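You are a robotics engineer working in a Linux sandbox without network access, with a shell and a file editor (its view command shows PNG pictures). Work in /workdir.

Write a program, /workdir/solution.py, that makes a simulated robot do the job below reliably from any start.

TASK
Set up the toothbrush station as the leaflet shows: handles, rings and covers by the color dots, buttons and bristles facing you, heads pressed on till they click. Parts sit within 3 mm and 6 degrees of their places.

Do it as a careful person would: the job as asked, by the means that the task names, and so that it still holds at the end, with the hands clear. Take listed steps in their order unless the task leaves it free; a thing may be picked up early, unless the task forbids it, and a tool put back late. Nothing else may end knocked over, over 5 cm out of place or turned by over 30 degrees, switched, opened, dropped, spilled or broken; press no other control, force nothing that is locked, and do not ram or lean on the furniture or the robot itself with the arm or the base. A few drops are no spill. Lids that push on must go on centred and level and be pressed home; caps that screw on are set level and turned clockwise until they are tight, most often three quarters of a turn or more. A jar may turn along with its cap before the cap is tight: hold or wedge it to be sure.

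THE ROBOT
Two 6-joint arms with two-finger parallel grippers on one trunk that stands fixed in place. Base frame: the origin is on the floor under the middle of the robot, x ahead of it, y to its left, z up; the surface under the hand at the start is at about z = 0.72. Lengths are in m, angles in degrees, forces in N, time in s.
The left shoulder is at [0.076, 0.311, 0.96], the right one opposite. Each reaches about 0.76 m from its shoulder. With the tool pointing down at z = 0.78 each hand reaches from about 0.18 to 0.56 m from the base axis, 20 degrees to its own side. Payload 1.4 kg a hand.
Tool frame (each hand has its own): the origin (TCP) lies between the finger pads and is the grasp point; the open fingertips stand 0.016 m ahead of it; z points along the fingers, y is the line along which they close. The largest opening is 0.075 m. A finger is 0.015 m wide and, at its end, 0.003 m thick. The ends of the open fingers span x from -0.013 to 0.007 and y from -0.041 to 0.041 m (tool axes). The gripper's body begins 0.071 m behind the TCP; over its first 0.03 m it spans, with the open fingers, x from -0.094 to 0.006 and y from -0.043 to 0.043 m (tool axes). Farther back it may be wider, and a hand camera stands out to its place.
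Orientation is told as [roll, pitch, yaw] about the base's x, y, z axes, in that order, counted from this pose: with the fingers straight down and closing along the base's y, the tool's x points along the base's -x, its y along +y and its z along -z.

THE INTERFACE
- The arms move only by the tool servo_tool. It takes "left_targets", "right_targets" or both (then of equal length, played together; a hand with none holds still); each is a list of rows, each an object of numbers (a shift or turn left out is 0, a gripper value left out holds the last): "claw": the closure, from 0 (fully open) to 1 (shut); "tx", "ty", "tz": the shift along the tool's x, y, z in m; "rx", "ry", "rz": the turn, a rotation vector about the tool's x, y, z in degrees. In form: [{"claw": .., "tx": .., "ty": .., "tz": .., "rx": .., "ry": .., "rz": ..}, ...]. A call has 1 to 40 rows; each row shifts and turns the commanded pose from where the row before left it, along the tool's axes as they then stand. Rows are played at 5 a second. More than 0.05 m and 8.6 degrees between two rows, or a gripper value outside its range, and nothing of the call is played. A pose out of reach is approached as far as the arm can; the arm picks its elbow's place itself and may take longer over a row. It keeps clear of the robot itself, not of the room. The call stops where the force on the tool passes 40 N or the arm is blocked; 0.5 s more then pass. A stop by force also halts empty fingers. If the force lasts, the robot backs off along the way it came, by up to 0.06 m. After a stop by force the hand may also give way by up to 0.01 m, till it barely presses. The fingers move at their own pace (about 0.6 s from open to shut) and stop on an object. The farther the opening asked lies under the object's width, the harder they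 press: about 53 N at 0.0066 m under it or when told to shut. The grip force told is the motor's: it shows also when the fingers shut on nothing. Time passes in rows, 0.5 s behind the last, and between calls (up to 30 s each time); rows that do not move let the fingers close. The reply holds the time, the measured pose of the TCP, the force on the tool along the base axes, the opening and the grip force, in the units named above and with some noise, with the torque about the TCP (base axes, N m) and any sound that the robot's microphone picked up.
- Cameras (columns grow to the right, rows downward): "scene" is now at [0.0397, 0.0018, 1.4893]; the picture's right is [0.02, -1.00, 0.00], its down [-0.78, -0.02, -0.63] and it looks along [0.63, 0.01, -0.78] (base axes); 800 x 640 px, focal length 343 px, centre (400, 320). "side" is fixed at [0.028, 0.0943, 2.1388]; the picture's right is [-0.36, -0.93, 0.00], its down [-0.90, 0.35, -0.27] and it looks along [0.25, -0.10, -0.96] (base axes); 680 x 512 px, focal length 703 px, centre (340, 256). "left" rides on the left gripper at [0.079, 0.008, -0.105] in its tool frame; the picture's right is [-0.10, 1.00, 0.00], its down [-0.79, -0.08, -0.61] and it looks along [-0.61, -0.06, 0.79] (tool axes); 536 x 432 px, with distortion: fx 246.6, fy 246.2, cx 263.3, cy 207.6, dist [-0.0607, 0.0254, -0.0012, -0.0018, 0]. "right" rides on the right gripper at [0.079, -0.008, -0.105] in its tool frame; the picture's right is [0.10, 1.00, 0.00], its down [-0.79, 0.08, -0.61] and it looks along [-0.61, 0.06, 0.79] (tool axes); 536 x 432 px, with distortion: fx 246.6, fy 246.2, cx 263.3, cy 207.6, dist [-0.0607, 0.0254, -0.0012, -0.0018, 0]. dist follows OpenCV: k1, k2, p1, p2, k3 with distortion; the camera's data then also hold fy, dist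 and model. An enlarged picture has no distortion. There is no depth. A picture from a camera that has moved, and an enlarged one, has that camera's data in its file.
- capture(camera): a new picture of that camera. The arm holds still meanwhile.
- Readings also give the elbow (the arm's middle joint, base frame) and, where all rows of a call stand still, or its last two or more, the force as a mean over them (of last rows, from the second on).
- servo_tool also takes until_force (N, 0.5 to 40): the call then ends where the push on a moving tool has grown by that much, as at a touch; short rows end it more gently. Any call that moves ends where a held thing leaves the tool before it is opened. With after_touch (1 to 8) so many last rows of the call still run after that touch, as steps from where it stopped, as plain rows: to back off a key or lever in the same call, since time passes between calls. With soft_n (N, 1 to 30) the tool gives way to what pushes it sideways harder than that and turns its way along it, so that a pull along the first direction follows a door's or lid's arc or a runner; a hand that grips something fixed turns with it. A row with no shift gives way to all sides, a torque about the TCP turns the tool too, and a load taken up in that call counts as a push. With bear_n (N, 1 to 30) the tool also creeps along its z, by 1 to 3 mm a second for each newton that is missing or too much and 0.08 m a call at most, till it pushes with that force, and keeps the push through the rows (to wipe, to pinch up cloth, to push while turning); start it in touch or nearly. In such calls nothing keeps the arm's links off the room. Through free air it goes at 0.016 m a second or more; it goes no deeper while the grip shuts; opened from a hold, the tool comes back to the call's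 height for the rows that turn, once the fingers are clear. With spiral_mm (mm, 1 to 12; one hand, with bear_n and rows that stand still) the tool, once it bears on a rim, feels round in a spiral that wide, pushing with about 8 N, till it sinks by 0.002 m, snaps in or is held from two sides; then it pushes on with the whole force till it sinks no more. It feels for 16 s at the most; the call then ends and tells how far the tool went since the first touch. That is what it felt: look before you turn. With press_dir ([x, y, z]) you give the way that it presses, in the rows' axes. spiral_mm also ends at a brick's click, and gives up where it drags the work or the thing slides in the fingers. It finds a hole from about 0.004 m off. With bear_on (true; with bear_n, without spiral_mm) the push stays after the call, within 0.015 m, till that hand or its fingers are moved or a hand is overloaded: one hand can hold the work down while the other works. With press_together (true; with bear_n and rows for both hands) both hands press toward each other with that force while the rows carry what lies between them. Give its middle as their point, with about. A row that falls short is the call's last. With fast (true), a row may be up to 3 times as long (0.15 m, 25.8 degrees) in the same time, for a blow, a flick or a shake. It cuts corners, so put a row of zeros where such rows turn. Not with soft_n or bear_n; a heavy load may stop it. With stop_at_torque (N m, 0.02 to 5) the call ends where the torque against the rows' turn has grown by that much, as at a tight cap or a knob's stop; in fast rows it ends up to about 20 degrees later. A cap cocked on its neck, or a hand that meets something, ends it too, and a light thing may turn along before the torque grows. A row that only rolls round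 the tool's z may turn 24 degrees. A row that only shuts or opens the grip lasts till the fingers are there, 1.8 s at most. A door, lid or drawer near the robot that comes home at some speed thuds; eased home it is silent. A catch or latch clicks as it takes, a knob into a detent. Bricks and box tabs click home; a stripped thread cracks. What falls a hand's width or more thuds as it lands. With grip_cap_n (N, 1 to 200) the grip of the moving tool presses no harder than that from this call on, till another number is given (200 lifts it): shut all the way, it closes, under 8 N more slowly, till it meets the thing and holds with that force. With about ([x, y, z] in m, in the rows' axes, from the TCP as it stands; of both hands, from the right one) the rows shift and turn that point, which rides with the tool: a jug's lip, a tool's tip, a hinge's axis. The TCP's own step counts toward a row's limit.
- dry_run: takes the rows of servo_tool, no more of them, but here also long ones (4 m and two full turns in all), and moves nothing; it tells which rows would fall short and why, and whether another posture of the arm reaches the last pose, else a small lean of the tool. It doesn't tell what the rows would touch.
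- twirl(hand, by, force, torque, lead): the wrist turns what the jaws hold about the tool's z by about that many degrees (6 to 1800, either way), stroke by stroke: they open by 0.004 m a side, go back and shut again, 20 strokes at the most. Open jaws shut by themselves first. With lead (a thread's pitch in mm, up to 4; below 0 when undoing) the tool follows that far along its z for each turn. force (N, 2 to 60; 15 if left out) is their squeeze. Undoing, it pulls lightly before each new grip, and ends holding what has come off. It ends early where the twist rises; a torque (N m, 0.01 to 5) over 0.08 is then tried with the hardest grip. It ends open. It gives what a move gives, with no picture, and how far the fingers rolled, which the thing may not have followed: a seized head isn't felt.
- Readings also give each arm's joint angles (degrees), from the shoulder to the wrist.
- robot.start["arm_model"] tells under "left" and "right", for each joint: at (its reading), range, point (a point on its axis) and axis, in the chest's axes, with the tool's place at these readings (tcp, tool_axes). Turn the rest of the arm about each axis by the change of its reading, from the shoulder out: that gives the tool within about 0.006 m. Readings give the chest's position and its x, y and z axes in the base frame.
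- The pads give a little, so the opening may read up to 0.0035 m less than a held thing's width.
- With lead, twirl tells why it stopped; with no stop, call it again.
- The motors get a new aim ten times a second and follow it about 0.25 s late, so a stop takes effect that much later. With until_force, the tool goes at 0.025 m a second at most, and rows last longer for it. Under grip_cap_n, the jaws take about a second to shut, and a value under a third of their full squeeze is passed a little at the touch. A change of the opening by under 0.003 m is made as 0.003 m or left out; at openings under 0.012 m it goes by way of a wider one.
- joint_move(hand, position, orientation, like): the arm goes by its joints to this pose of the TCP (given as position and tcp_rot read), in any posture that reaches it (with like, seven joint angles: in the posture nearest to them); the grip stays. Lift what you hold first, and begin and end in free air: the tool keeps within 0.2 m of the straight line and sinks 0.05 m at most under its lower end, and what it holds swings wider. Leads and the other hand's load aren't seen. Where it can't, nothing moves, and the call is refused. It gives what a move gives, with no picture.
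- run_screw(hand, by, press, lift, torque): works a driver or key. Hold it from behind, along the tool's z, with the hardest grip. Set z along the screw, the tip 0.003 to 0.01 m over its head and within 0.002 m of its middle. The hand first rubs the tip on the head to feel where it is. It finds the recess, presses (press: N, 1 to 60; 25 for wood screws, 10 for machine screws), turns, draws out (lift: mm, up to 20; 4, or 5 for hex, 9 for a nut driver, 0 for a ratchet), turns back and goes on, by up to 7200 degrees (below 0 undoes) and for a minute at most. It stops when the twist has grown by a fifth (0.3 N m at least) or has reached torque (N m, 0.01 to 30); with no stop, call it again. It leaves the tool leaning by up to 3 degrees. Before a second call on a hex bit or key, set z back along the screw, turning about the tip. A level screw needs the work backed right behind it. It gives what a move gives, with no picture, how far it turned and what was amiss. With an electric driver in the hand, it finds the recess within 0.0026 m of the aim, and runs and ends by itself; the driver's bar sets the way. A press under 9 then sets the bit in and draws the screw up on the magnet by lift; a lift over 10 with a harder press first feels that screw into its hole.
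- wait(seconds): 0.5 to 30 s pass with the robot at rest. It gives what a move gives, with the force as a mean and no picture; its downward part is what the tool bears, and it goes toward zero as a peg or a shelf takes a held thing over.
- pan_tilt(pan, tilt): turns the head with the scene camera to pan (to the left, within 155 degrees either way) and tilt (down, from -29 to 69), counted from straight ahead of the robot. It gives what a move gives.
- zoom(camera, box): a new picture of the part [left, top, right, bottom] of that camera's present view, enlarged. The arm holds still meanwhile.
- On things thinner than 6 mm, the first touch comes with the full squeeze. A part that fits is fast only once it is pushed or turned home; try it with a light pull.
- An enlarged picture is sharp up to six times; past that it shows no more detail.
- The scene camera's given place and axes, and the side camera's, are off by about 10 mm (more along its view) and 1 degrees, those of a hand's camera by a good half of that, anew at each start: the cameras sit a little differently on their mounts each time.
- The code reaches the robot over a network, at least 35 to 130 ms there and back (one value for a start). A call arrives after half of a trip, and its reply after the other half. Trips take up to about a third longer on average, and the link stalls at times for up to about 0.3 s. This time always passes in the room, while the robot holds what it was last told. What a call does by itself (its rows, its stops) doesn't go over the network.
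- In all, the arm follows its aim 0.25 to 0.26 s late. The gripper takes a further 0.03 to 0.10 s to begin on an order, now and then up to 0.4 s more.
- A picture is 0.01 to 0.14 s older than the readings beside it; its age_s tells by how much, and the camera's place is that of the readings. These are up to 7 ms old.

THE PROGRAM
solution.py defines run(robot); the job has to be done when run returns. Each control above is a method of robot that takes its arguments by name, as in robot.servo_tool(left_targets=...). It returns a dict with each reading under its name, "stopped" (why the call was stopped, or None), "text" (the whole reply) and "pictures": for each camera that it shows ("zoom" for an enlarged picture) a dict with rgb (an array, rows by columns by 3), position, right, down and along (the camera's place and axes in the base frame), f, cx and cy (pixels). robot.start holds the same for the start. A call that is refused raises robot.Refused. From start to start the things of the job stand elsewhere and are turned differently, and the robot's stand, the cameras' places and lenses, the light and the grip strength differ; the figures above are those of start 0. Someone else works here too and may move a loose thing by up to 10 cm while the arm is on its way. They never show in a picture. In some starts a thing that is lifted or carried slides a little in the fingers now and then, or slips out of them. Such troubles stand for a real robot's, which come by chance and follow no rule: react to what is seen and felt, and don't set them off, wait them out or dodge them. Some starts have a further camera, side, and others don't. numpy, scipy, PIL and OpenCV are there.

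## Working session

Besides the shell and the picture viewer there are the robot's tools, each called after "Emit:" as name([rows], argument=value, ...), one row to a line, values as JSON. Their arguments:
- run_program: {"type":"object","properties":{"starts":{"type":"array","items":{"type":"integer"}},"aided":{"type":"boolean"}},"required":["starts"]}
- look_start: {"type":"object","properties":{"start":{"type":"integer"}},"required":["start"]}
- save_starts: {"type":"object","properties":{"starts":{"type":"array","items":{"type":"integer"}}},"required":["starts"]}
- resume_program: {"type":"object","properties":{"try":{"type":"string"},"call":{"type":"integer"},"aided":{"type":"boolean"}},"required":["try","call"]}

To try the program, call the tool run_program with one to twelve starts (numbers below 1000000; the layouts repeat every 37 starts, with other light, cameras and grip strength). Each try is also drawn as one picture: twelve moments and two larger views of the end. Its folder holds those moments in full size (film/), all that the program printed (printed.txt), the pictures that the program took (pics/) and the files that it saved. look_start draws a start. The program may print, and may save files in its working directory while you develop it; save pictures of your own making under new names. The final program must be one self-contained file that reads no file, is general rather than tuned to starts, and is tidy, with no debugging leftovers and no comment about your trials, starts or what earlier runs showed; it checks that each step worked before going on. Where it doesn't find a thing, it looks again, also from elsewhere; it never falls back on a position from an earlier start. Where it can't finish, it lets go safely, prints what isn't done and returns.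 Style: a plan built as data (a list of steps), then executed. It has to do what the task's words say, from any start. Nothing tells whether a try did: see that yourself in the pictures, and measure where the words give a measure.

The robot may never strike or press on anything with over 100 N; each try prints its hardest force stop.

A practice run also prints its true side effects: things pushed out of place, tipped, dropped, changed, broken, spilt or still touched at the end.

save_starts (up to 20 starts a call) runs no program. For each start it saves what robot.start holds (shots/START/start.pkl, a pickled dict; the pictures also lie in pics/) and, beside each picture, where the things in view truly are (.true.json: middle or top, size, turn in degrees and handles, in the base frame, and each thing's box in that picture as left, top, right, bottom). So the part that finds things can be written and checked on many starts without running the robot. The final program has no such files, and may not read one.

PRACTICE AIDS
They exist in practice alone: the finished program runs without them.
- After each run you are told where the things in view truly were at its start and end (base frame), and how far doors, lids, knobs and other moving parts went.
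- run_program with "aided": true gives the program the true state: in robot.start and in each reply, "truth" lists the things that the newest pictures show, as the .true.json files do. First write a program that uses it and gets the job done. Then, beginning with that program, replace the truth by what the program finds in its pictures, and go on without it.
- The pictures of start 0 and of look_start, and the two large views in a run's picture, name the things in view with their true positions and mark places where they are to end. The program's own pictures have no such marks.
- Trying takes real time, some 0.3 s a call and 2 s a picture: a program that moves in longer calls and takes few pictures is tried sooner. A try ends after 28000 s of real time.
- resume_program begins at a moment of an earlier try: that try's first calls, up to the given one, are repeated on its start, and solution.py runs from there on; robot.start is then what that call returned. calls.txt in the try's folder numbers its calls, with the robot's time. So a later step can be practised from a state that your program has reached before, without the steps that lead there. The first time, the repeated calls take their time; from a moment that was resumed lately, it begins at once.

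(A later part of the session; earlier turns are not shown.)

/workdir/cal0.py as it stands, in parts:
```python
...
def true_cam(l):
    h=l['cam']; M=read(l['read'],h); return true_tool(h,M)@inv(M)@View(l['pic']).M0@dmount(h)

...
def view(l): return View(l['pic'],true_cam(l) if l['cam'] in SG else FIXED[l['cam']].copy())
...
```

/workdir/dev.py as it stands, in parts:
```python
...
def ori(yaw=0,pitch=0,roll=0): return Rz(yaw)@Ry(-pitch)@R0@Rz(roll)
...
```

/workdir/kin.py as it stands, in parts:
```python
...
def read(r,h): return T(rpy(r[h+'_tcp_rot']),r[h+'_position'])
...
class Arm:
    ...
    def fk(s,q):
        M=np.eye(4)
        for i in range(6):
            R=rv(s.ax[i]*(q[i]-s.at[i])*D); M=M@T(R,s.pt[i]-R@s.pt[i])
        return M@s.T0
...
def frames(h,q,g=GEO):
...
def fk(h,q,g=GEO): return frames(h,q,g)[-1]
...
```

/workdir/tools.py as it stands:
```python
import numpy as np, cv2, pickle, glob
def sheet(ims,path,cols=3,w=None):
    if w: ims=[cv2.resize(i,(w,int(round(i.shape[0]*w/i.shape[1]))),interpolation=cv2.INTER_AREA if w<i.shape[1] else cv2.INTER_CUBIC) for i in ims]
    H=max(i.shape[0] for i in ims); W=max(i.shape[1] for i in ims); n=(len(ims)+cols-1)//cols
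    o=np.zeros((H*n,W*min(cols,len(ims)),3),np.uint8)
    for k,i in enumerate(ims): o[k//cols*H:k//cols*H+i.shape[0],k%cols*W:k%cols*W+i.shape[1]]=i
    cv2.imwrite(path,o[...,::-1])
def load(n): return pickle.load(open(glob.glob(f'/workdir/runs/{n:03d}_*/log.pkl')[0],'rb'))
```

View /workdir/tmp/a.png

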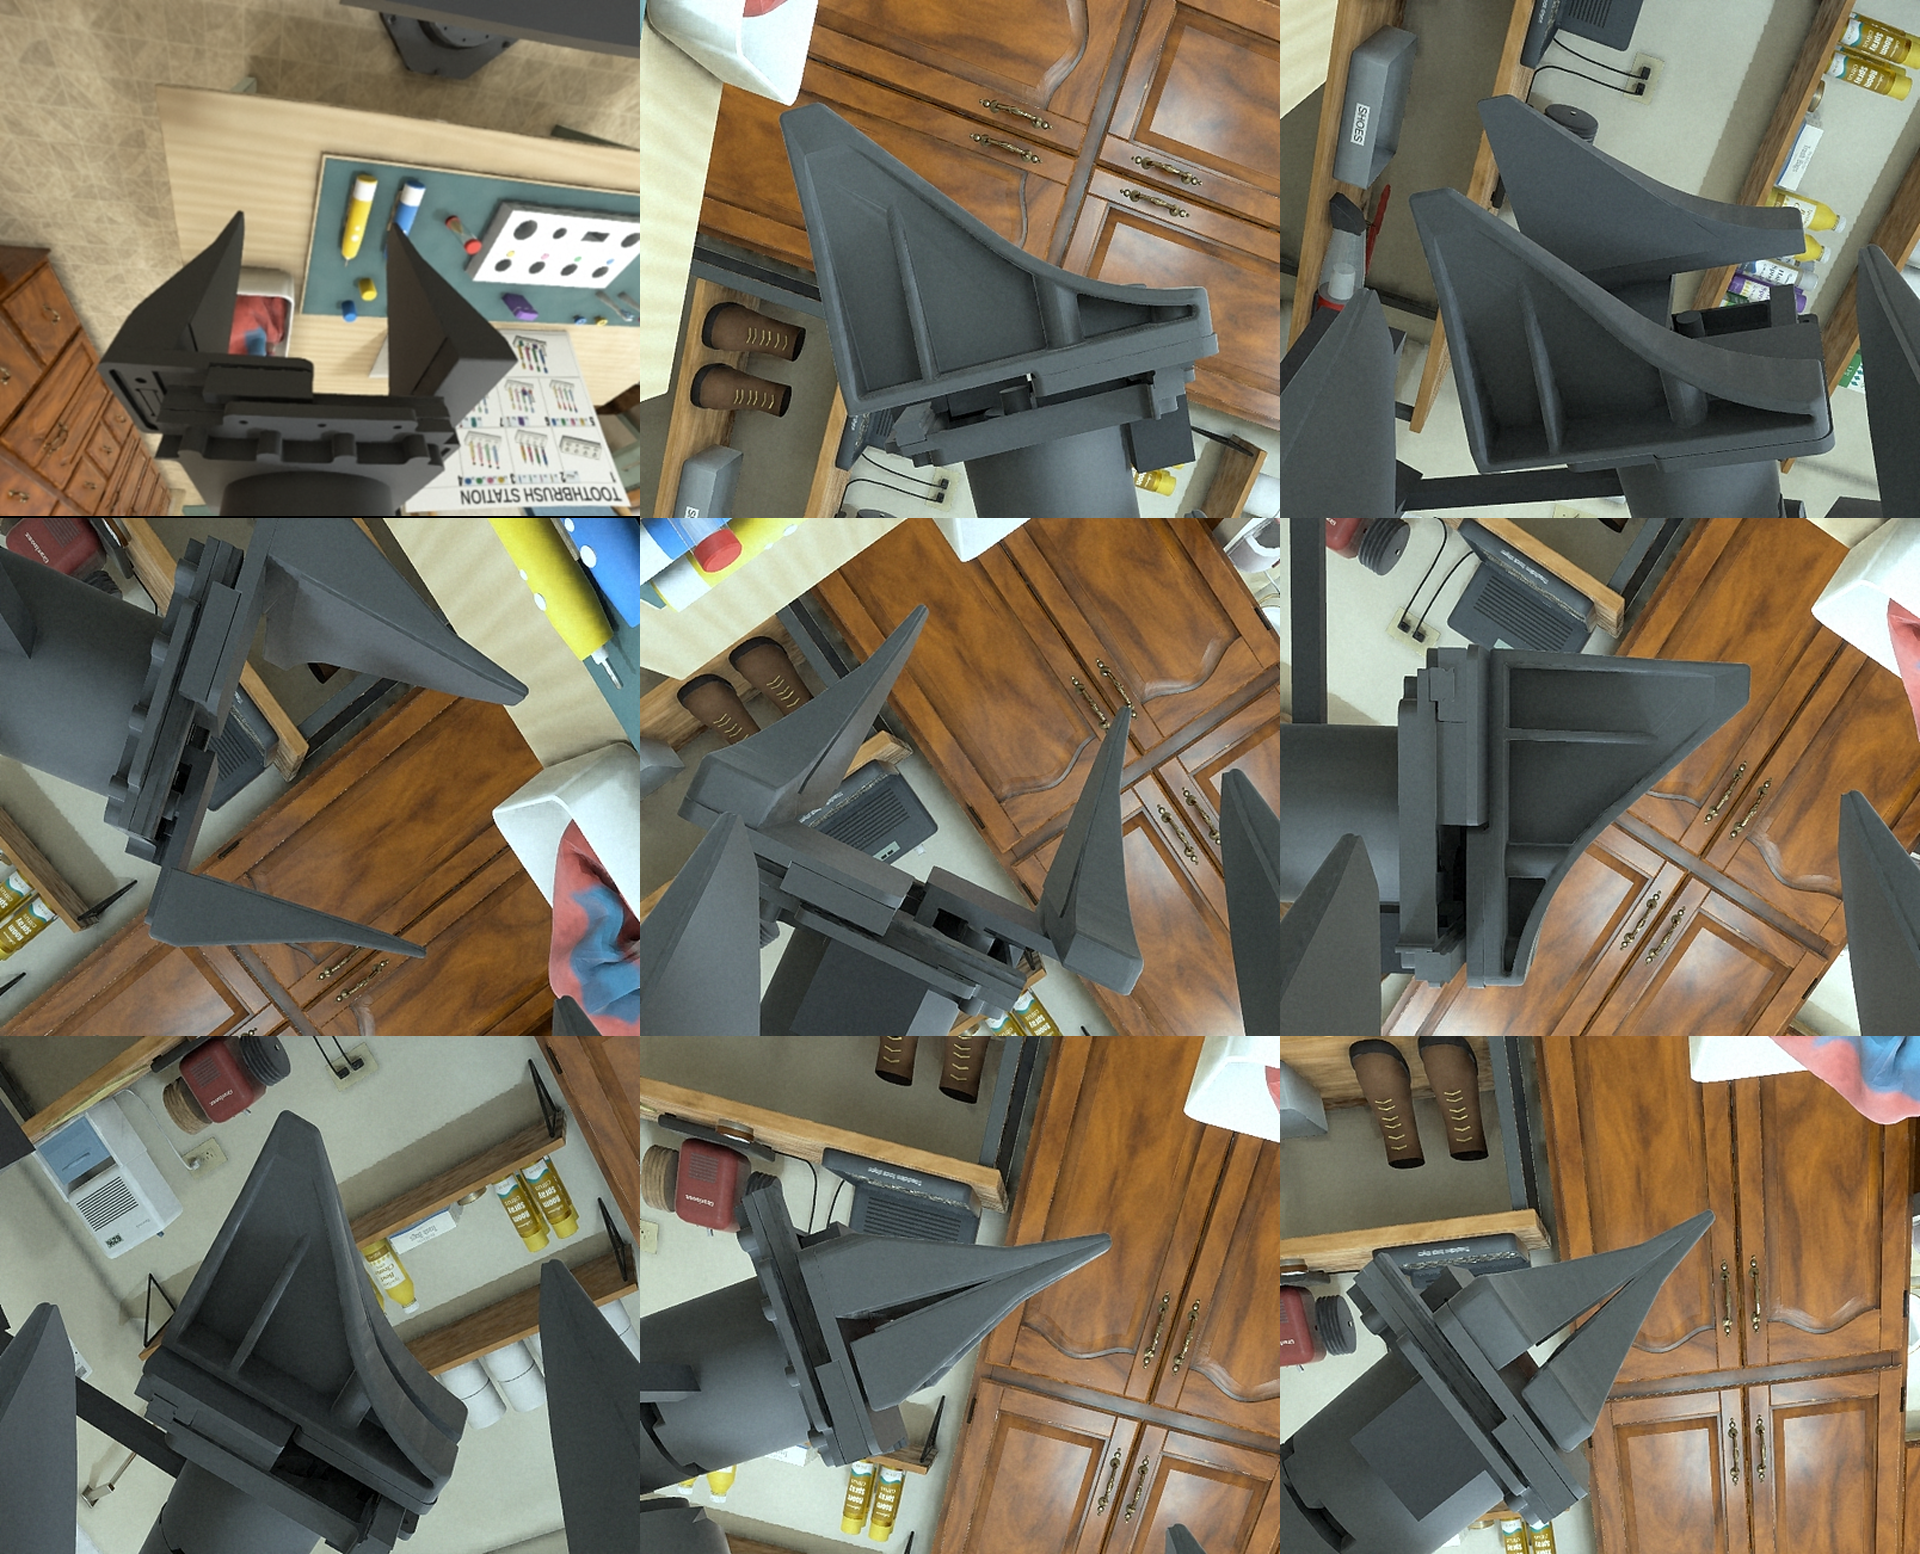

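View /workdir/tmp/b.png

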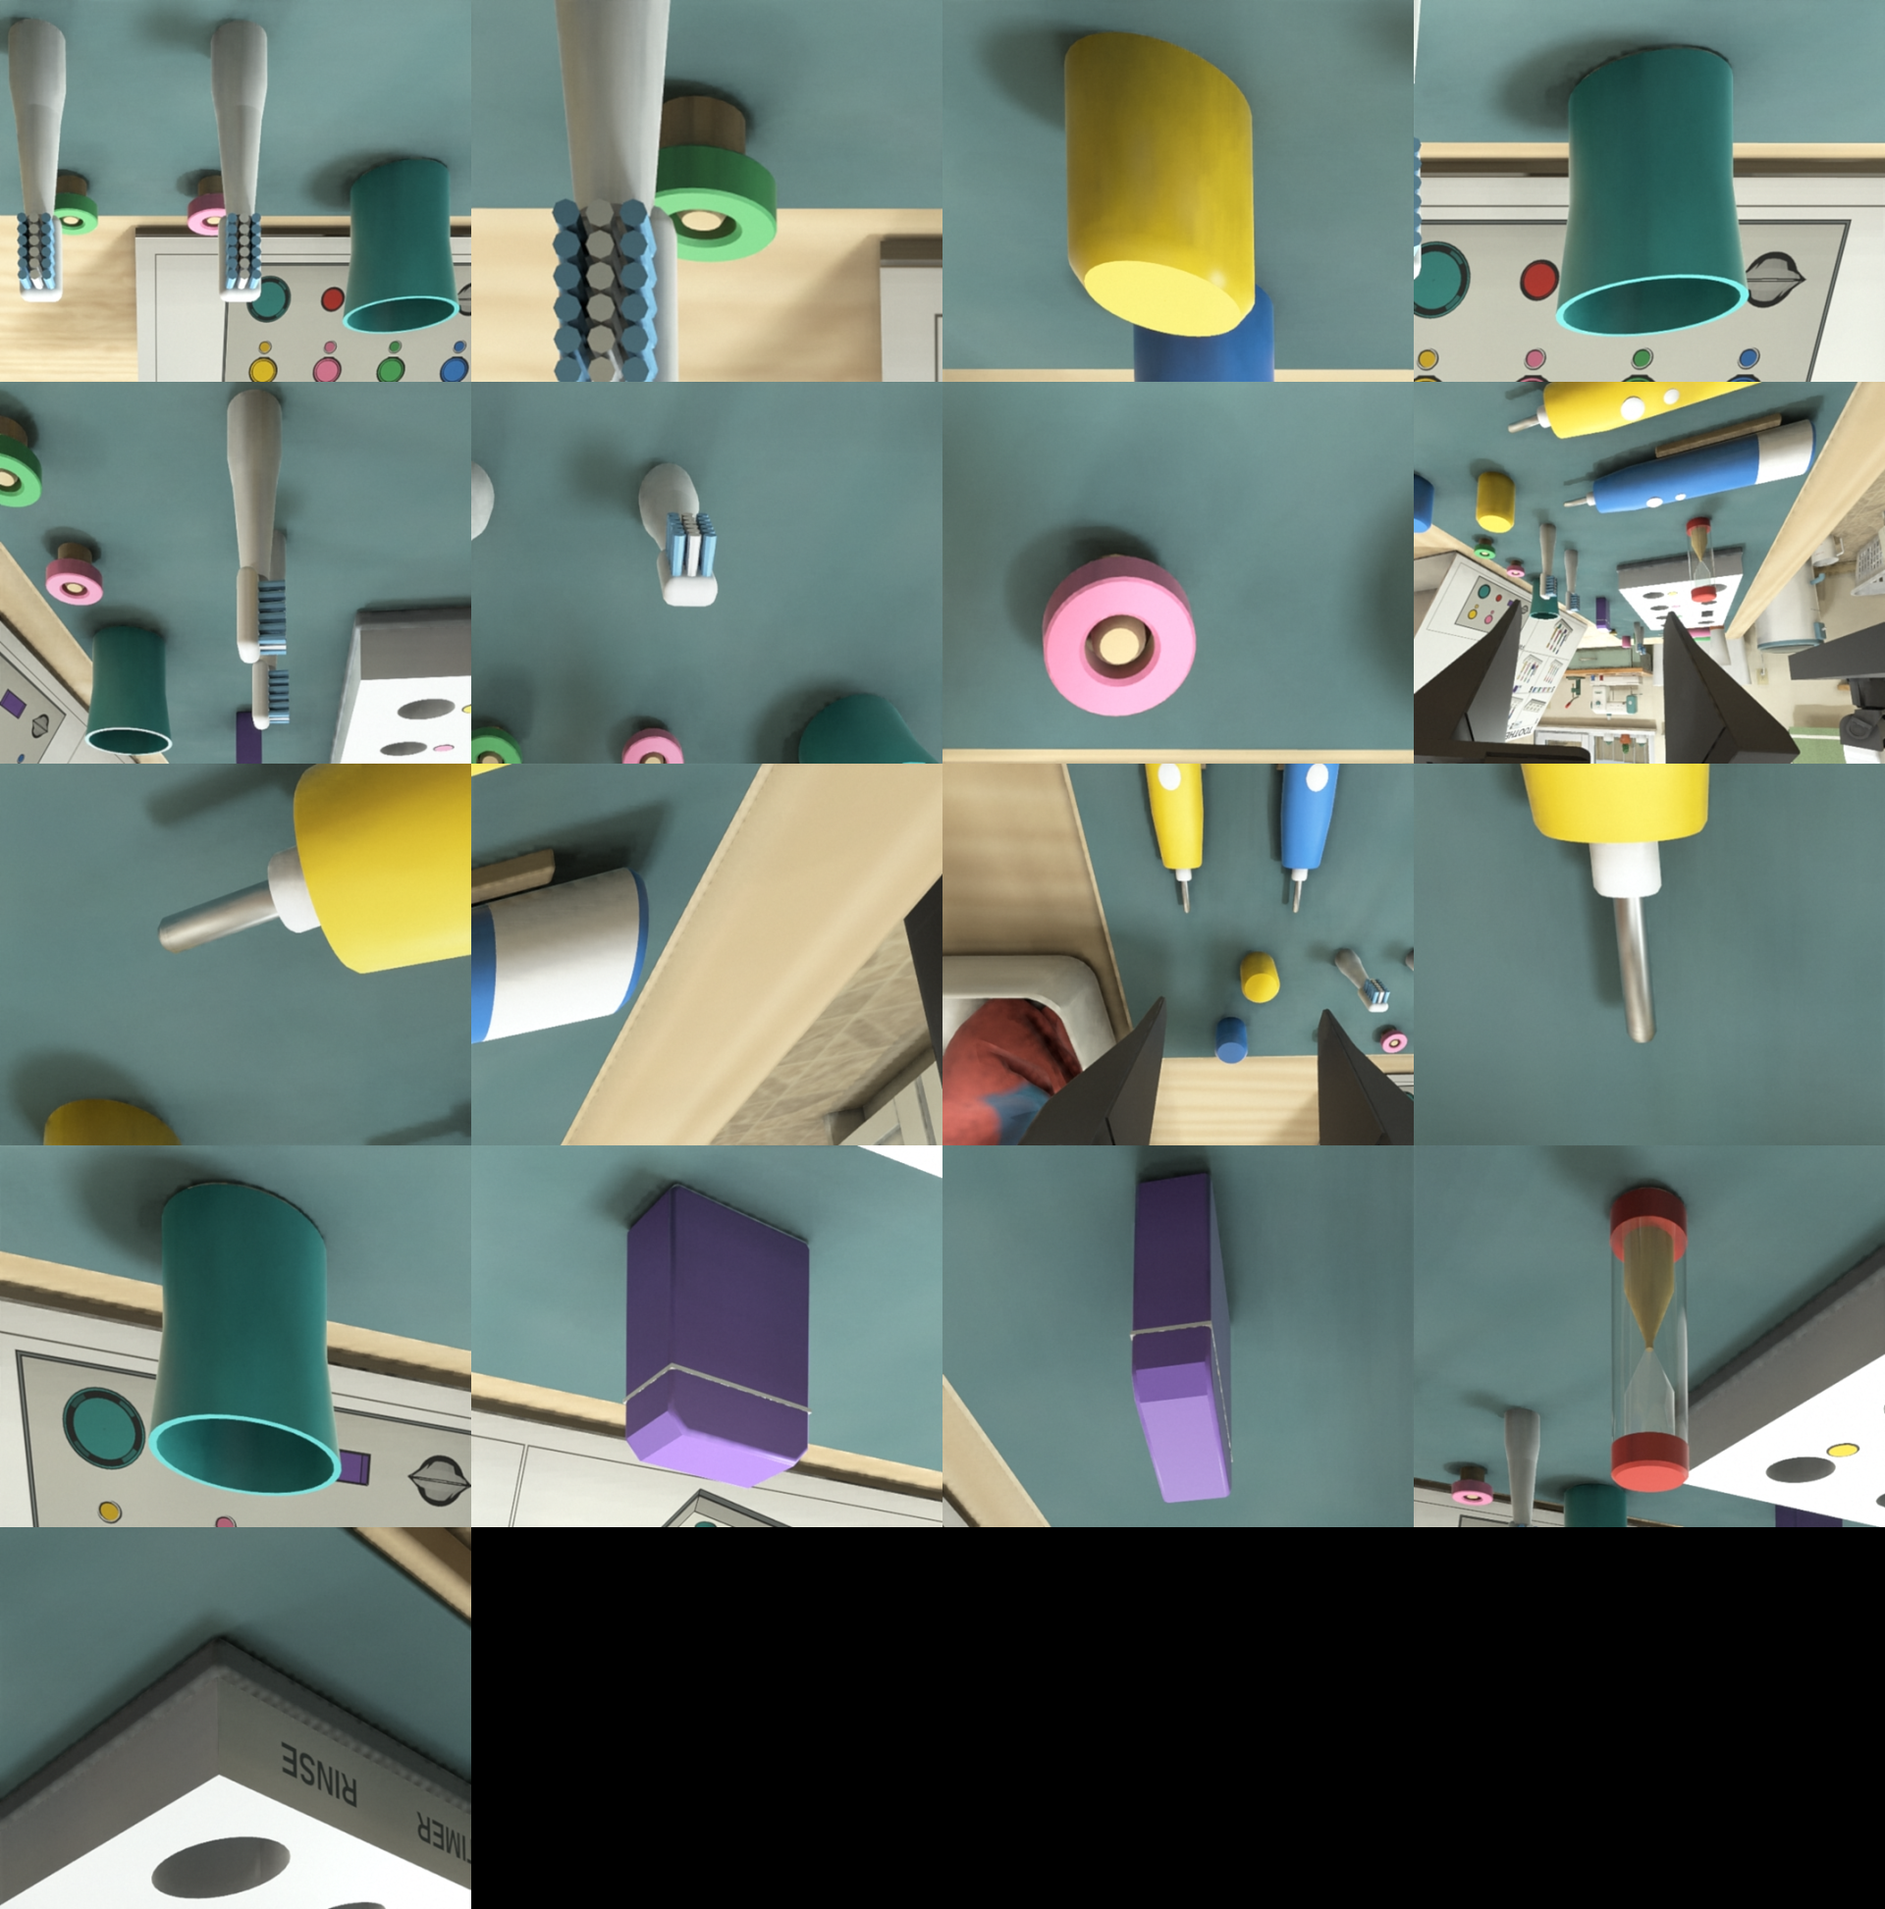

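```bash
mkdir -p /workdir/src && cd /workdir/src && cat > 10_geometry.py <<'E'
"""Sets up the toothbrush station with two arms and their cameras.

Lengths are in mm, angles in degrees, forces in N.  Poses are 4x4 matrices in the
station's frame: origin in the middle of its top, x away from the robot, z up.
"""
from dataclasses import dataclass, field

import cv2
import numpy as np
from scipy.spatial import ConvexHull

cv2.setNumThreads(1)


class Trouble(Exception):
    """An action did not work out; its step may be tried again."""


# ---------------------------------------------------------------- rigid motions

X, Y, Z = np.eye(3)


def pose(rotation=np.eye(3), position=(0, 0, 0)):
    rotation, position = np.asarray(rotation), np.asarray(position)
    result = np.zeros(np.broadcast_shapes(rotation.shape[:-2], position.shape[:-1]) + (4, 4))
    result[..., :3, :3] = rotation
    result[..., :3, 3] = position
    result[..., 3, 3] = 1
    return result


def shift(x=0.0, y=0.0, z=0.0):
    return pose(position=np.stack(np.broadcast_arrays(x, y, z), -1))


def turn(axis, degrees):
    """Rotation about a unit axis; an array of angles gives an array of poses."""
    angle = np.radians(degrees)[..., None, None]
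    skew = np.array([[0, -axis[2], axis[1]], [axis[2], 0, -axis[0]], [-axis[1], axis[0], 0]])
    return pose(np.eye(3) + np.sin(angle) * skew + (1 - np.cos(angle)) * (skew @ skew))


def inverse(m):
    back = np.swapaxes(m[..., :3, :3], -1, -2)
    return pose(back, -(back @ m[..., :3, 3:])[..., 0])


def apply(m, points):
    points = np.asarray(points, float)
    if points.ndim == 1:
        return m[..., :3, :3] @ points + m[..., :3, 3]
    return points @ np.swapaxes(m[..., :3, :3], -1, -2) + m[..., None, :3, 3]


def from_twist(twist):
    """Pose of a shift followed by a rotation vector in degrees."""
    return pose(cv2.Rodrigues(np.radians(twist[3:]))[0], twist[:3])


def to_twist(m):
    r = m[:3, :3]
    vector = np.array([r[2, 1] - r[1, 2], r[0, 2] - r[2, 0], r[1, 0] - r[0, 1]]) / 2
    sine, cosine = norm(vector), (np.trace(r) - 1) / 2
    if cosine < -0.9:
        vector = cv2.Rodrigues(r.copy())[0][:, 0]
    elif sine > 1e-12:
        vector *= np.arctan2(sine, cosine) / sine
    return np.r_[m[:3, 3], np.degrees(vector)]


def norm(v):
    return np.sqrt(np.sum(np.square(v), -1))


def unit(v):
    return v / np.maximum(norm(v), 1e-12)[..., None]


def angle_between(a, b):
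    return np.degrees(np.arccos(np.clip(np.sum(unit(a) * unit(b), -1), -1, 1)))


def wrap(degrees, period=360):
    return (degrees + period / 2) % period - period / 2


def between(a, b, share):
    return a @ from_twist(to_twist(inverse(a) @ b) * share)


def swing(source, target):
    """The least rotation that takes one direction to another."""
    return turn(unit(np.cross(source, target)), angle_between(source, target))


# ---------------------------------------------------------------- arm kinematics

SIDES = {"left": 1, "right": -1}
SHOULDER = np.array([60.0, 300.0, 960.0])
SHOULDER_OFFSET, UPPER_ARM, FOREARM, ELBOW_OFFSET, WRIST = 20.0, 264.0, 245.0, 60.0, 74.4
TOOL = np.array([44.0, 0.0, 165.9])
JOINT_RANGE = np.array([[-148, 173], [-88, 118], [2, 175], [-88, 88], [2, 178], [-118, 118]])
FINGERS_DOWN = turn(Y, 180)


def link_poses(side, joints):
    """Poses of the six links and the tool in the robot's base frame."""
    q = np.moveaxis(np.asarray(joints, float), -1, 0)
    links = [shift(*SHOULDER * (1, side, 1)) @ turn(Z, -side * q[0])]
    for step in (shift(x=SHOULDER_OFFSET) @ turn(Y, q[1]),
                 shift(z=UPPER_ARM) @ turn(Y, q[2]),
                 shift(-ELBOW_OFFSET, 0, FOREARM) @ turn(Y, q[3]),
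                 shift(z=WRIST) @ turn(X, -side * (q[4] - 90)),
                 turn(Z, -side * q[5]),
                 shift(*TOOL)):
        links.append(links[-1] @ step)
    return links


def solve_joints(side, tool):
    """Joint angles for tool poses in the base frame; NaN where the arm is too short."""
    wrist = apply(tool, -TOOL) - SHOULDER * (1, side, 1)
    yaw = np.arctan2(wrist[..., 1], wrist[..., 0])
    r = turn(Z, -np.degrees(yaw)) @ tool
    sway = np.arcsin(np.clip(-r[..., 1, 2], -1, 1))
    pitch = np.arctan2(r[..., 0, 2], r[..., 2, 2]) % (2 * np.pi)
    roll = np.arctan2(r[..., 1, 0], r[..., 1, 1])
    out = norm(wrist[..., :2]) - SHOULDER_OFFSET - WRIST * np.sin(pitch)
    up = wrist[..., 2] - WRIST * np.cos(pitch)
    forearm = np.hypot(FOREARM, ELBOW_OFFSET)
    cosine = (out ** 2 + up ** 2 - UPPER_ARM ** 2 - forearm ** 2) / (2 * UPPER_ARM * forearm)
    bend = np.where(abs(cosine) <= 1, np.arccos(np.clip(cosine, -1, 1)), np.nan)
    lift = np.arctan2(out, up) - np.arctan2(forearm * np.sin(bend), UPPER_ARM + forearm * np.cos(bend))
    elbow = bend + np.arctan2(ELBOW_OFFSET, FOREARM)
    return np.degrees(np.stack([-side * yaw, lift, elbow, pitch - lift - elbow,
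                                np.pi / 2 - side * sway, -side * roll], -1))


def joint_margin(joints):
    """Degrees left to the nearest joint limit."""
    margin = np.minimum(joints - JOINT_RANGE[:, 0], JOINT_RANGE[:, 1] - joints).min(-1)
    return np.nan_to_num(margin, nan=-99.0)


def aimed(heading=0.0, pitch=0.0, roll=0.0):
    """Tool orientation: fingers down, then leaned by pitch toward the heading."""
    return turn(Z, heading) @ turn(Y, np.negative(pitch)) @ FINGERS_DOWN @ turn(Z, roll)


E
cat > 20_pieces.py <<'E'
# ---------------------------------------------------------------- models for seeing

class Piece:
    """A convex bit of one colour.  Those without edges only hide what lies behind."""

    def __init__(self, colour, points, edges=True):
        self.colour, self.edges = colour, edges
        self.points = np.asarray(points, float)
        self.planes = np.unique(ConvexHull(self.points).equations.round(4), axis=0)
        self.centre = (self.points.min(0) + self.points.max(0)) / 2
        self.radius = norm(self.points - self.centre).max()

    def entry(self, eye, rays):
        """Distance along each unit ray at which it enters the piece; inf on a miss."""
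        depth = np.full(len(rays), np.inf)
        along = rays @ (self.centre - eye)
        near = np.flatnonzero(norm(self.centre - eye) ** 2 - along ** 2 < self.radius ** 2)
        if len(near):
            slope = rays[near] @ self.planes[:, :3].T + 1e-12
            cut = -(self.planes[:, :3] @ eye + self.planes[:, 3]) / slope
            enter = np.where(slope < 0, cut, 0).max(1)
            leave = np.where(slope > 0, cut, np.inf).min(1)
            depth[near] = np.where(enter < leave, enter, np.inf)
        return depth

    def rim(self, eye):
        """Indices of the corners on the outline as seen from the eye, clockwise."""
        ahead = -self.planes[np.argmax(self.planes[:, :3] @ eye + self.planes[:, 3]), :3]
        right = unit(np.cross(ahead, np.eye(3)[np.argmin(abs(ahead))]))
        flat = (self.points - eye) @ np.c_[right, np.cross(ahead, right), ahead]
        flat = flat[:, :2] / np.maximum(flat[:, 2:], 1e-6)
        return cv2.convexHull((flat - flat.mean(0)).astype(np.float32), returnPoints=False)[:, 0]


def circle(radius, z, facets=36):
    angle = np.arange(facets) * 2 * np.pi / facets
    return np.c_[radius * np.cos(angle), radius * np.sin(angle), np.full(facets, z)]


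def lathe(colour, *profile, at=np.eye(4), facets=36, edges=True):
    """A round piece from (height, radius) pairs."""
    return Piece(colour, apply(at, np.vstack([circle(r, z, facets) for z, r in profile])), edges)


def disc(colour, radius, at):
    return lathe(colour, (-0.05, radius), (0.05, radius), at=at)


def corners(xs, ys, zs):
    return np.array([(x, y, z) for x in xs for y in ys for z in zs], float)


def block(colour, xs, ys, zs, edges=True):
    return Piece(colour, corners(xs, ys, zs), edges)


class Frame:
    """A pose relative to a parent, how sure it is, and the pieces that ride on it."""

    def __init__(self, local=np.eye(4), parent=None, pieces=(), name=""):
        self.local, self.parent, self.pieces, self.name = local.copy(), parent, list(pieces), name
        self.covariance = np.zeros((6, 6))

    def chain(self):
        return [self] + (self.parent.chain() if self.parent else [])

    def world(self):
        return self.parent.world() @ self.local if self.parent else self.local

    def attach(self, parent):
        world = self.world()
        self.parent = parent
        self.local = inverse(parent.world()) @ world if parent else world

    def doubt(self, shifts, turns, axes=None, about=(0, 0, 0)):
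        """Add uncertainty, given along world axes (or others) about a point of the frame."""
        axes = np.eye(3) if axes is None else axes[:3, :3]
        back = self.world()[:3, :3].T @ axes
        lever = np.radians(np.cross(about, back.T).T)
        spread = np.block([[back, lever], [np.zeros((3, 3)), back]])
        spread = spread * np.r_[np.broadcast_to(shifts, 3), np.broadcast_to(turns, 3)]
        self.covariance = self.covariance + spread @ spread.T

    def reset(self, local, shifts, turns, **where):
        self.local, self.covariance = local.copy(), np.zeros((6, 6))
        self.doubt(shifts, turns, **where)


E
cat > /workdir/build.py <<'E'
"""dev: joins src/*.py into main.py"""
import glob
open('/workdir/main.py','w').write(''.join(open(f).read() for f in sorted(glob.glob('/workdir/src/*.py'))).rstrip()+'\n')
E
cd /workdir && python build.py && cat > tmp/a.py <<'E'
import sys; sys.path.insert(0,'/workdir')
import main as m, kin, numpy as np
q=np.array([-30,10,95,60,70,20.])
for h,s in m.SIDES.items():
    A=m.link_poses(s,q)[-1]; B=kin.fk(h,q); print(abs(A[:3,3]-B[:3,3]*1e3).max(),abs(A[:3,:3]-B[:3,:3]).max(),m.solve_joints(s,A))
from dev import ori
print(abs(m.aimed(20,30,10)[:3,:3]-ori(20,30,10)).max())
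Q=q+np.random.randn(1000,6)*5; import time; t=time.time(); A=m.link_poses(1,Q)[-1]; print(abs(m.solve_joints(1,A)-Q).max(),time.time()-t)
E
python tmp/a.py
```

```text
1.1368683772161603e-13 2.220446049250313e-16 [-30.  10.  95.  60.  70.  20.]
1.1368683772161603e-13 2.220446049250313e-16 [-30.  10.  95.  60.  70.  20.]
1.6653345369377348e-16
1.2789769243681803e-13 0.0017843246459960938
```

```bash
cd /workdir/src && python - <<'E'
s=open('20_pieces.py').read()
s=s.replace('''    """A convex bit of one colour.  Those without edges only hide what lies behind."""

    def __init__(self, colour, points, edges=True):
        self.colour, self.edges = colour, edges
''','''    """A convex bit of one colour, or a flat mark facing one way.

    Pieces without edges are never fitted; they only hide what lies behind them.
    """

    def __init__(self, colour, points, edges=True, facing=None):
        self.colour, self.edges, self.facing = colour, edges, facing
''')
s=s.replace('''    def rim(self, eye):
        """Indices of the corners on the outline as seen from the eye, clockwise."""
''','''    def shows(self, eye):
        return self.facing is None or unit(eye - self.centre) @ self.facing > 0.1

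    def rim(self, eye):
        """Indices of the corners on the outline as seen from the eye, in order."""
''')
s=s.replace('''def disc(colour, radius, at):
    return lathe(colour, (-0.05, radius), (0.05, radius), at=at)
''','''def mark(colour, outline, at):
    points = np.vstack([outline, outline + 0.05 * Z])
    return Piece(colour, apply(at, points), facing=at[:3, 2])


def disc(colour, radius, at):
    return mark(colour, circle(radius, 0), at)
''')
open('20_pieces.py','w').write(s)
E
cat > 30_shapes.py <<'E'
FRONT = turn(Y, -90)


def handle_pieces(colour):
    return [lathe(colour, (0, 12.0), (1, 13), (3, 13)),
            lathe("white", (3, 13), (24, 13)),
            lathe(colour, (24, 13), (95, 13), (120, 10.8), (121, 10.2)),
            lathe("white", (121, 4.2), (127, 4.2), (127.5, 3.7)),
            lathe("steel", (127.5, 2), (146.2, 2), (147, 1.2), facets=16),
            disc("white", 5.3, shift(-13.5, 0, 82) @ FRONT),
            disc("white", 3.3, shift(-13.5, 0, 65.5) @ FRONT)]


E
cat > 40_fitting.py <<'E'
# ---------------------------------------------------------------- fitting outlines

class View:
    """An undistorted picture and the frame of the camera that took it."""

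    def __init__(self, image, focal, centre, frame):
        self.image, self.focal, self.centre, self.frame = image, focal, np.asarray(centre), frame
        self.size = np.array(image.shape[1::-1])

    def local(self, points):
        return apply(inverse(self.frame.world()), points)

    def pixels(self, local):
        return self.focal * local[..., :2] / np.maximum(local[..., 2:], 1e-3) + self.centre

    def project(self, points):
        return self.pixels(self.local(points))

    def rays(self, pixels):
        flat = (np.asarray(pixels, float) - self.centre) / self.focal
        return unit(np.concatenate([flat, np.ones_like(flat[..., :1])], -1)) @ self.frame.world()[:3, :3].T

    def on_level(self, pixels, z):
        eye, rays = self.frame.world()[:3, 3], self.rays(pixels)
        return eye + rays * (z - eye[2]) / rays[..., 2:]

    def contains(self, pixels, border=0):
        return ((pixels >= border) & (pixels <= self.size - 1 - border)).all(-1)

    def sample(self, pixels):
        return cv2.remap(self.image, pixels.astype(np.float32), None, cv2.INTER_CUBIC,
                         borderMode=cv2.BORDER_REPLICATE)


def first_hits(view, pixels, bodies):
    """Distance to, and colour of, the nearest modelled surface behind each pixel."""
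    depth, colour = np.full(len(pixels), np.inf), np.full(len(pixels), -1)
    eye, rays = view.frame.world()[:3, 3], view.rays(pixels)
    for body in bodies:
        world = body.world()
        own_eye, own_rays = apply(inverse(world), eye), rays @ world[:3, :3]
        for piece in body.pieces:
            if piece.shows(own_eye):
                entry = piece.entry(own_eye, own_rays)
                colour[entry < depth] = COLOURS.index(piece.colour)
                depth = np.minimum(depth, entry)
    return depth, colour


class Outline:
    """Points on the visible outline of a body in a view, and the edges found near them."""

    SPACING = 5.0
    STEP_ASIDE = 0.7

    def __init__(self, view, body, bodies):
        self.view, self.body = view, body
        to_view = inverse(view.frame.world()) @ body.world()
        eye = inverse(to_view)[:3, 3]
        found = [self.along(piece, eye) for piece in body.pieces if piece.edges and piece.shows(eye)]
        points, outward, inside, spacing = (np.concatenate(column) for column in zip(*found))
        local = apply(to_view, points)
        pixels = view.pixels(local)
        keep = np.flatnonzero((local[:, 2] > 15) & view.contains(pixels, 4))
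        normals = unit((outward[keep] @ to_view[:3, :3].T)[:, :2])
        aside = normals * (self.STEP_ASIDE * view.focal / local[keep, 2:])
        depth, colour = first_hits(view, np.vstack([pixels[keep] - aside, pixels[keep] + aside]), bodies)
        depth, colour, distance = depth.reshape(2, -1), colour.reshape(2, -1), norm(local[keep])
        seen = (colour[0] == inside[keep]) & (colour[1] != inside[keep])
        seen &= (depth[0] > distance - 14) & (depth[1] > distance - 4)
        keep = keep[seen]
        self.points, self.pixels, self.normals = points[keep], pixels[keep], normals[seen]
        self.inside, self.spacing = inside[keep], spacing[keep]
        self.scale = view.focal / local[keep, 2]

    def along(self, piece, eye):
        start = piece.points[piece.rim(eye)]
        end = np.roll(start, -1, 0)
        a, b = unit(start - eye), unit(end - eye)
        arc = np.r_[0, np.cumsum(norm(b - a))]
        distance = norm(piece.centre - eye)
        step = max(self.SPACING / self.view.focal, 0.6 / distance, arc[-1] / 160)
        count = int(arc[-1] / step) + 4
        at = np.interp((np.arange(count) + 0.5) * arc[-1] / count, arc, np.arange(len(arc)))
        side, share = at.astype(int), (at % 1)[:, None]
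        outward = unit(np.cross(a, b))[side]
        outward *= -np.sign(outward @ (piece.points.mean(0) - eye))[:, None]
        return (start[side] + share * (end - start)[side], outward,
                np.full(count, COLOURS.index(piece.colour)), np.full(count, arc[-1] / count * distance))

    def search(self, reach):
        """Rate every place within reach (mm) across the outline as the body's edge."""
        self.reach = max(2.5, reach * np.median(self.scale))
        step = max(0.5, self.reach / 14)
        lag = max(1, round(0.9 / step))
        gap = max(lag, round(2.0 / step))
        count = int(self.reach / step) + 1
        across = np.arange(-count - gap, count + gap + 1) * step
        line = self.pixels[:, None] + across[:, None] * self.normals[:, None]
        tangent = (self.normals[:, ::-1] * (0.8, -0.8))[:, None]
        profile = (self.view.sample(line + tangent) + self.view.sample(line - tangent)) / 2
        middle = np.arange(gap, len(across) - gap)
        change = profile[:, middle + lag] - profile[:, middle - lag]
        contrast = norm(change)
        member = membership(profile, self.inside)
        fitting = (0.1 + member[:, middle - gap]) * (1.1 - 0.7 * member[:, middle + gap]) / 1.21
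        before, peak, after = contrast[:, :-2], contrast[:, 1:-1], contrast[:, 2:]
        is_peak = (peak >= before) & (peak > after) & self.view.contains(line[:, middle[1:-1]], 2)
        nudge = 0.5 * (before - after) / np.minimum(before - 2 * peak + after, -1e-6)
        self.offsets = across[middle[1:-1]] + step * nudge * is_peak
        self.rating = is_peak * fitting[:, 1:-1] * peak ** 2 / (peak ** 2 + 18.0 ** 2) * (peak / 60) ** 0.2
        self.polarity = np.tanh(change[:, 1:-1].sum(-1) / (peak + 1))

    def best_shift(self):
        """How far across itself the outline moves under the best shift in the picture."""
        steps = np.linspace(-self.reach, self.reach, 29)
        near = np.exp(-0.5 * ((self.offsets[:, None] - steps[:, None]) / (self.reach / 12)) ** 2)
        rated = (near * self.rating[:, None]).max(-1)
        shifts = np.stack(np.meshgrid(steps, steps), -1).reshape(-1, 2)
        shifts = shifts[norm(shifts) <= self.reach]
        moved = shifts @ self.normals.T
        index = np.rint((moved + self.reach) / (steps[1] - steps[0])).astype(int)
        total = rated[np.arange(len(rated)), index].sum(1) * (1 - 0.15 * norm(shifts) / self.reach)
        return moved[np.argmax(total)]

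    def linearise(self, free):
        """How far the outline has moved across itself, and its derivatives by the frames."""
        world = apply(self.body.world(), self.points)
        local = self.view.local(world)
        moved = np.sum((self.view.pixels(local) - self.pixels) * self.normals, 1)
        slope = np.c_[self.normals, -np.sum(self.normals * local[:, :2], 1) / local[:, 2]]
        slope = (slope * self.view.focal / local[:, 2:]) @ self.view.frame.world()[:3, :3].T
        jacobian = np.zeros((len(world), 6 * len(free) + 1))
        for index, frame in enumerate(free):
            sign = (frame in self.body.chain()) - (frame in self.view.frame.chain())
            if sign:
                at = frame.world()
                own = sign * slope @ at[:3, :3]
                lever = np.radians(np.cross(apply(inverse(at), world), own))
                jacobian[:, 6 * index:6 * index + 6] = np.c_[own, lever]
        return moved, jacobian

    def choose(self, expected, width):
        """The likeliest edge near the expected offsets: its offset, rating and polarity."""
        score = self.rating * np.exp(-0.5 * ((self.offsets - expected[:, None]) / width) ** 2)
        pick = np.arange(len(score)), score.argmax(1)
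        return self.offsets[pick], self.rating[pick], self.polarity[pick]

    def noise(self):
        return np.hypot(0.3, 0.1 * self.scale)


def fit(views, targets, free, bodies, reach=4.0):
    """Move the free frames, as far as their doubt allows, till the targets' outlines lie on edges.

    Returns for each target the share of its visible outline that does, and that outline's length.
    """
    start = [frame.local.copy() for frame in free]
    prior = np.zeros((6 * len(free) + 1,) * 2)
    prior[-1, -1] = 1 / 0.3 ** 2
    for index, frame in enumerate(free):
        part = slice(6 * index, 6 * index + 6)
        prior[part, part] = np.linalg.inv(frame.covariance + 1e-6 * np.eye(6))
    state, information, first = np.zeros(len(prior)), prior, True
    while True:
        outlines = [Outline(view, body, bodies) for view in views for body in targets]
        outlines = [outline for outline in outlines if len(outline.points) >= 4]
        for outline in outlines:
            outline.search(reach)
        for narrowing in (0.35, 0.25, 0.18, 0.14):
            information, pull = prior.copy(), -prior @ state
            for outline in outlines:
                moved, jacobian = outline.linearise(free)
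                expected = outline.best_shift() if first and reach > 2 else moved
                width = np.maximum(outline.reach * narrowing, 2 * outline.noise())
                offset, rating, polarity = outline.choose(expected, width[:, None])
                jacobian[:, -1] = polarity
                weight = rating / (1 + (2 * (offset - expected) / width) ** 2) ** 2
                weight *= np.minimum(1, outline.spacing / 4) / outline.noise() ** 2
                information += jacobian.T @ (jacobian * weight[:, None])
                pull += jacobian.T @ (weight * (offset - moved - polarity * state[-1]))
            state += np.linalg.solve(information, pull)
            for index, frame in enumerate(free):
                frame.local = start[index] @ from_twist(state[6 * index:6 * index + 6])
            first = False
        if reach <= 1.0:
            break
        reach = max(1.0, reach / 2.5)
    covariance = np.linalg.inv(information)
    for index, frame in enumerate(free):
        frame.covariance = covariance[6 * index:6 * index + 6, 6 * index:6 * index + 6]
    return {body: support([outline for outline in outlines if outline.body is body]) for body in targets}


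def support(outlines):
    good, length = 0.0, 1e-6
    for outline in outlines:
        moved, _ = outline.linearise([])
        slack = np.maximum(1.0, 0.35 * outline.scale)
        offset, rating, _ = outline.choose(moved, slack[:, None])
        good += outline.spacing @ ((abs(offset - moved) < slack) * np.minimum(1, rating / 0.3))
        length += outline.spacing.sum()
    return good / length, length


E
cat > 35_colour.py <<'E'
COLOURS = ["blue", "green", "pink", "yellow", "purple", "red", "teal", "orange", "white", "steel", "bristle", "sand", "dark", "hole", "mat", "wood"]


def membership(colours, kinds):
    return np.full(colours.shape[:-1], 0.7)


E
cd /workdir && python build.py && cat > dv.py <<'E'
"""dev helpers on top of main.py"""
import sys; sys.path.insert(0,'/workdir')
import main as m
from main import *
from tools import sheet, load
import pickle,time
np.set_printoptions(suppress=True,linewidth=200,precision=2)
def overlay(view,targets,bodies,k=2,crop=True,pad=25):
    im=cv2.resize(np.clip(view.image,0,255).astype(np.uint8),None,fx=k,fy=k,interpolation=cv2.INTER_CUBIC); P=[]
    for b in targets:
        o=Outline(view,b,bodies)
        if len(o.points)<4: continue
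        o.search(1.); sl=np.maximum(1.,.35*o.scale); off,r,_=o.choose(np.zeros(len(o.points)),sl[:,None]); P.append(o.pixels)
        for u,a,rr,s in zip((o.pixels+.5)*k-.5,off,r,sl):
            cv2.circle(im,tuple(np.round(u*16).astype(int)),18,(0,255,0) if abs(a)<s and rr>.15 else (255,0,255),-1,cv2.LINE_AA,4)
    if crop and P:
        P=np.vstack(P); a=np.maximum(P.min(0)-pad,0).astype(int)*k; b=(P.max(0)+pad).astype(int)*k; im=im[a[1]:b[1],a[0]:b[0]]
    return im
def fitsheet(ims,path='/workdir/tmp/a.png',cols=4,size=470):
    o=[]
    for i in ims:
        s=size/max(i.shape[:2]); o.append(cv2.resize(i,None,fx=s,fy=s,interpolation=cv2.INTER_AREA if s<1 else cv2.INTER_CUBIC))
    sheet(o,path,cols)
def old_view(l,M):
    """view from old logs; M in metres, base frame of start 0"""
    p=l['pic']; M=M.copy(); M[:3,3]=(M[:3,3]-[.4045,-.0195,.766])*1e3
    return View(p['rgb'].astype(np.float32),p['f'],(p['cx']-.5,p['cy']-.5),Frame(M))
E
cat > tmp/shapefit.py <<'E'
import sys; sys.path.insert(0,'/workdir')
from dv import *
from scipy.optimize import least_squares
def shapefit(make,par,items,free,occl=(),reaches=(2,1.2,.8,.6),prior=1.):
    """items: list of (view, body frame); free: frames with covariance. fits dims in par"""
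    keys=list(par); p0=np.array([par[k] for k in keys],float); p=p0.copy(); start=[f.local.copy() for f in free]; st=np.zeros(6*len(free)+1)
    bodies=list({id(b):b for v,b in items}.values())
    def setp(p):
        for b in bodies: b.pieces=make(dict(zip(keys,p)),b)
    for reach in reaches:
        setp(p); O=[Outline(v,b,[b]+list(getattr(v,'occl',occl))) for v,b in items]; O=[o for o in O if len(o.points)>=4]
        for o in O: o.search(reach)
        # derivative of outline wrt params: nearest vertex pair interpolation
        base={id(b):np.vstack([q.points for q in b.pieces]) for b in bodies}; tag=[]
        for o in O:
            eye=apply(inverse(o.body.world()),o.view.frame.world()[:3,3]); I=[];J=[];n=0
            for q in o.body.pieces:
                if q.edges and q.shows(eye): r=q.rim(eye); I+=list(r+n); J+=list(np.roll(r,-1)+n)
                n+=len(q.points)
            V=base[id(o.body)]; A=V[I]; B=V[J]; t=np.clip(((o.points[:,None]-A)*(B-A)).sum(-1)/np.maximum(((B-A)**2).sum(-1),1e-9),0,1)
            k=norm(A+t[...,None]*(B-A)-o.points[:,None]).argmin(1); tag.append((np.array(I)[k],np.array(J)[k],t[np.arange(len(k)),k][:,None]))
        dV=[]
        for i in range(len(p)):
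            q=p.copy(); q[i]+=.01; setp(q); dV.append({id(b):(np.vstack([q.points for q in b.pieces])-base[id(b)])/.01 for b in bodies})
        setp(p); Jp=[]
        for o,(I,J,t) in zip(O,tag):
            u0=o.view.project(apply(o.body.world(),o.points))
            Jp.append(np.stack([((o.view.project(apply(o.body.world(),o.points+.01*(d[id(o.body)][I]*(1-t)+d[id(o.body)][J]*t)))-u0)*o.normals).sum(1)/.01 for d in dV],1))
        dp=np.zeros(len(p))
        for nar in(.4,.3,.2,.15,.15):
            n=len(st); H=np.zeros((n+len(p),)*2); H[n-1,n-1]=1/.3**2
            for i,f in enumerate(free): H[6*i:6*i+6,6*i:6*i+6]=np.linalg.inv(f.covariance+1e-6*np.eye(6))
            H[n:,n:]=np.eye(len(p))/prior**2; g=-H@np.r_[st,p+dp-p0]; rs=[]
            for o,jp in zip(O,Jp):
                mv,J=o.linearise(free); mv=mv+jp@dp; w=np.maximum(o.reach*nar,2*o.noise()); off,r,pol=o.choose(mv,w[:,None]); J[:,-1]=pol; J=np.c_[J,jp]
                W=r/(1+(2*(off-mv)/w)**2)**2*np.minimum(1,o.spacing/4)/o.noise()**2; H+=J.T@(J*W[:,None]); g+=J.T@(W*(off-mv-pol*st[-1])); rs.append(np.median(abs(off-mv)/o.scale))
            d=np.linalg.solve(H,g); st+=d[:n]; dp+=d[n:]
            for i,f in enumerate(free): f.local=start[i]@from_twist(st[6*i:6*i+6])
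        p=p+dp
    setp(p); sd=np.sqrt(np.diag(np.linalg.inv(H)))[n:]
    print(' '.join(f'{k}={a:.2f}({s:.2f})' for k,a,s in zip(keys,p,sd)),'bias',st[-1].round(2),'res',np.array(rs))
    return dict(zip(keys,p))
E
cat > tmp/fit1.py <<'E'
from shapefit import *
import cal0
L=load(8); ims=[]
def V(i,s=.8,a=.25):
    v=old_view(L[i],cal0.true_cam(L[i])); v.frame.doubt(s,a); return v
def group(*idx):
    vs=[V(i) for i in idx]
    for v in vs[1:]: v.frame=vs[0].frame
    return vs
O0=np.array([404.5,-19.5,766])
def run(make,par,specs):
    items=[];free=[]
    for at,vs,sig in specs:
        b=Frame(at); b.doubt(*sig); b.pieces=make(par,b); free.append(b)
        for v in vs:
            items.append((v,b))
            if v.frame not in free: free.append(v.frame)
    c=[f.covariance.copy() for f in free]
    for v,b in items:
        cv=v.frame.covariance.copy(); v.frame.doubt(2,.1); fit([v],[b],[v.frame],[b],5); v.frame.covariance=cv
    shapefit(make,par,items,free)
    for v,b in items: ims.append(overlay(v,[b],[b]))
    for at,vs,s in specs: pass
    print([to_twist(f.local) for f in free if f.pieces])
stand=((2,2,.2),(.1,.1,.1))
def cover(p,b): return [lathe('yellow',(0,p['r0']),(.5,p['r']),(p['z1'],p['r']),(p['h'],p['r2']))]
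run(cover,dict(r0=12.2,r=12.5,z1=28,h=31,r2=10.6),[(shift(517-404.5,-315+19.5,-34),[V(7),V(18),V(42),V(43)],stand)])
def ring(p,b): return [lathe('pink',(0,p['r']-p['c']),(p['c'],p['r']),(p['h']-p['c'],p['r']),(p['h'],p['r']-p['c'])),disc('hole',p['ri'],shift(z=p['h']))]
run(ring,dict(r=10,c=.5,h=6,ri=5.3),[(shift(579-404.5,-200+19.5,-26),[V(16)],stand),(shift(579-404.5,-252+19.5,-26),[V(6),V(11)],stand)])
def cup(p,b): return [lathe('teal',(0,p['r']-.5),(.5,p['r']),(p['z1'],p['r'])),lathe('teal',(p['z1'],p['r']),(p['h'],p['r2'])),disc('hole',p['ri'],shift(z=p['h']))]
run(cup,dict(r=17,z1=24,h=48,r2=20,ri=18.5),[(shift(578-404.5,-133+19.5,-34),[V(8),V(12),V(17),V(28)],stand)])
def floss(p,b): return [Piece('purple',np.vstack([corners((-p['a'],p['a']),(-p['b'],p['b']),(0,p['z1'])),corners((-p['a'],p['a']),(-p['b2'],p['b2']),(p['h'],))]))]
run(floss,dict(a=8,b=20,z1=45,b2=15,h=50),[(shift(531-404.5,-22+19.5,-34)@turn(Z,-6),[V(13),V(29),V(31)],((2,2,.2),(.1,.1,5)))])
def timer(p,b): return [lathe('red',(0,p['r']-p['c']),(p['c'],p['r']),(p['z1'],p['r'])),lathe('red',(p['h']-p['z1'],p['r']),(p['h']-p['c'],p['r']),(p['h'],p['r']-p['c']))]
run(timer,dict(r=10,c=1,z1=8,h=70),[(shift(383-404.5,-213+19.5,-34),[V(33)],stand)])
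fitsheet(ims,cols=5,size=380)
E
cd tmp && python fit1.py
```

```text
r0=12.48(0.17) r=12.52(0.06) z1=27.96(0.26) h=31.03(0.23) r2=10.48(0.20) bias -0.03 res [0.01 0.12 0.02 0.04]
[array([ 112.55, -295.43,  -33.99,   -0.04,    0.  ,   -0.  ])]
r=9.92(0.11) c=0.36(0.16) h=5.99(0.16) ri=5.31(0.08) bias 0.0 res [0.15 0.03 0.02]
[array([ 174.56, -180.54,  -26.  ,   -0.  ,   -0.  ,    0.  ]), array([ 174.5 , -232.46,  -26.  ,   -0.01,   -0.  ,    0.  ])]
r=17.08(0.07) z1=23.81(0.42) h=47.87(0.15) r2=20.15(0.08) ri=18.58(0.09) bias -0.21 res [0.07 0.06 0.16 0.06]
[array([ 173.62, -113.45,  -34.  ,   -0.02,   -0.02,    0.  ])]
a=7.93(0.06) b=19.41(0.12) z1=45.12(0.64) b2=15.93(0.31) h=49.99(0.23) bias 0.06 res [0.03 0.05 0.03]
[array([126.4 ,  -2.93, -34.01,  -0.01,  -0.01,  -6.43])]
r=9.97(0.13) c=0.89(0.39) z1=8.07(0.24) h=70.07(0.51) bias -0.08 res [0.04]
[array([ -21.62, -193.42,  -34.  ,   -0.01,   -0.01,    0.  ])]
```

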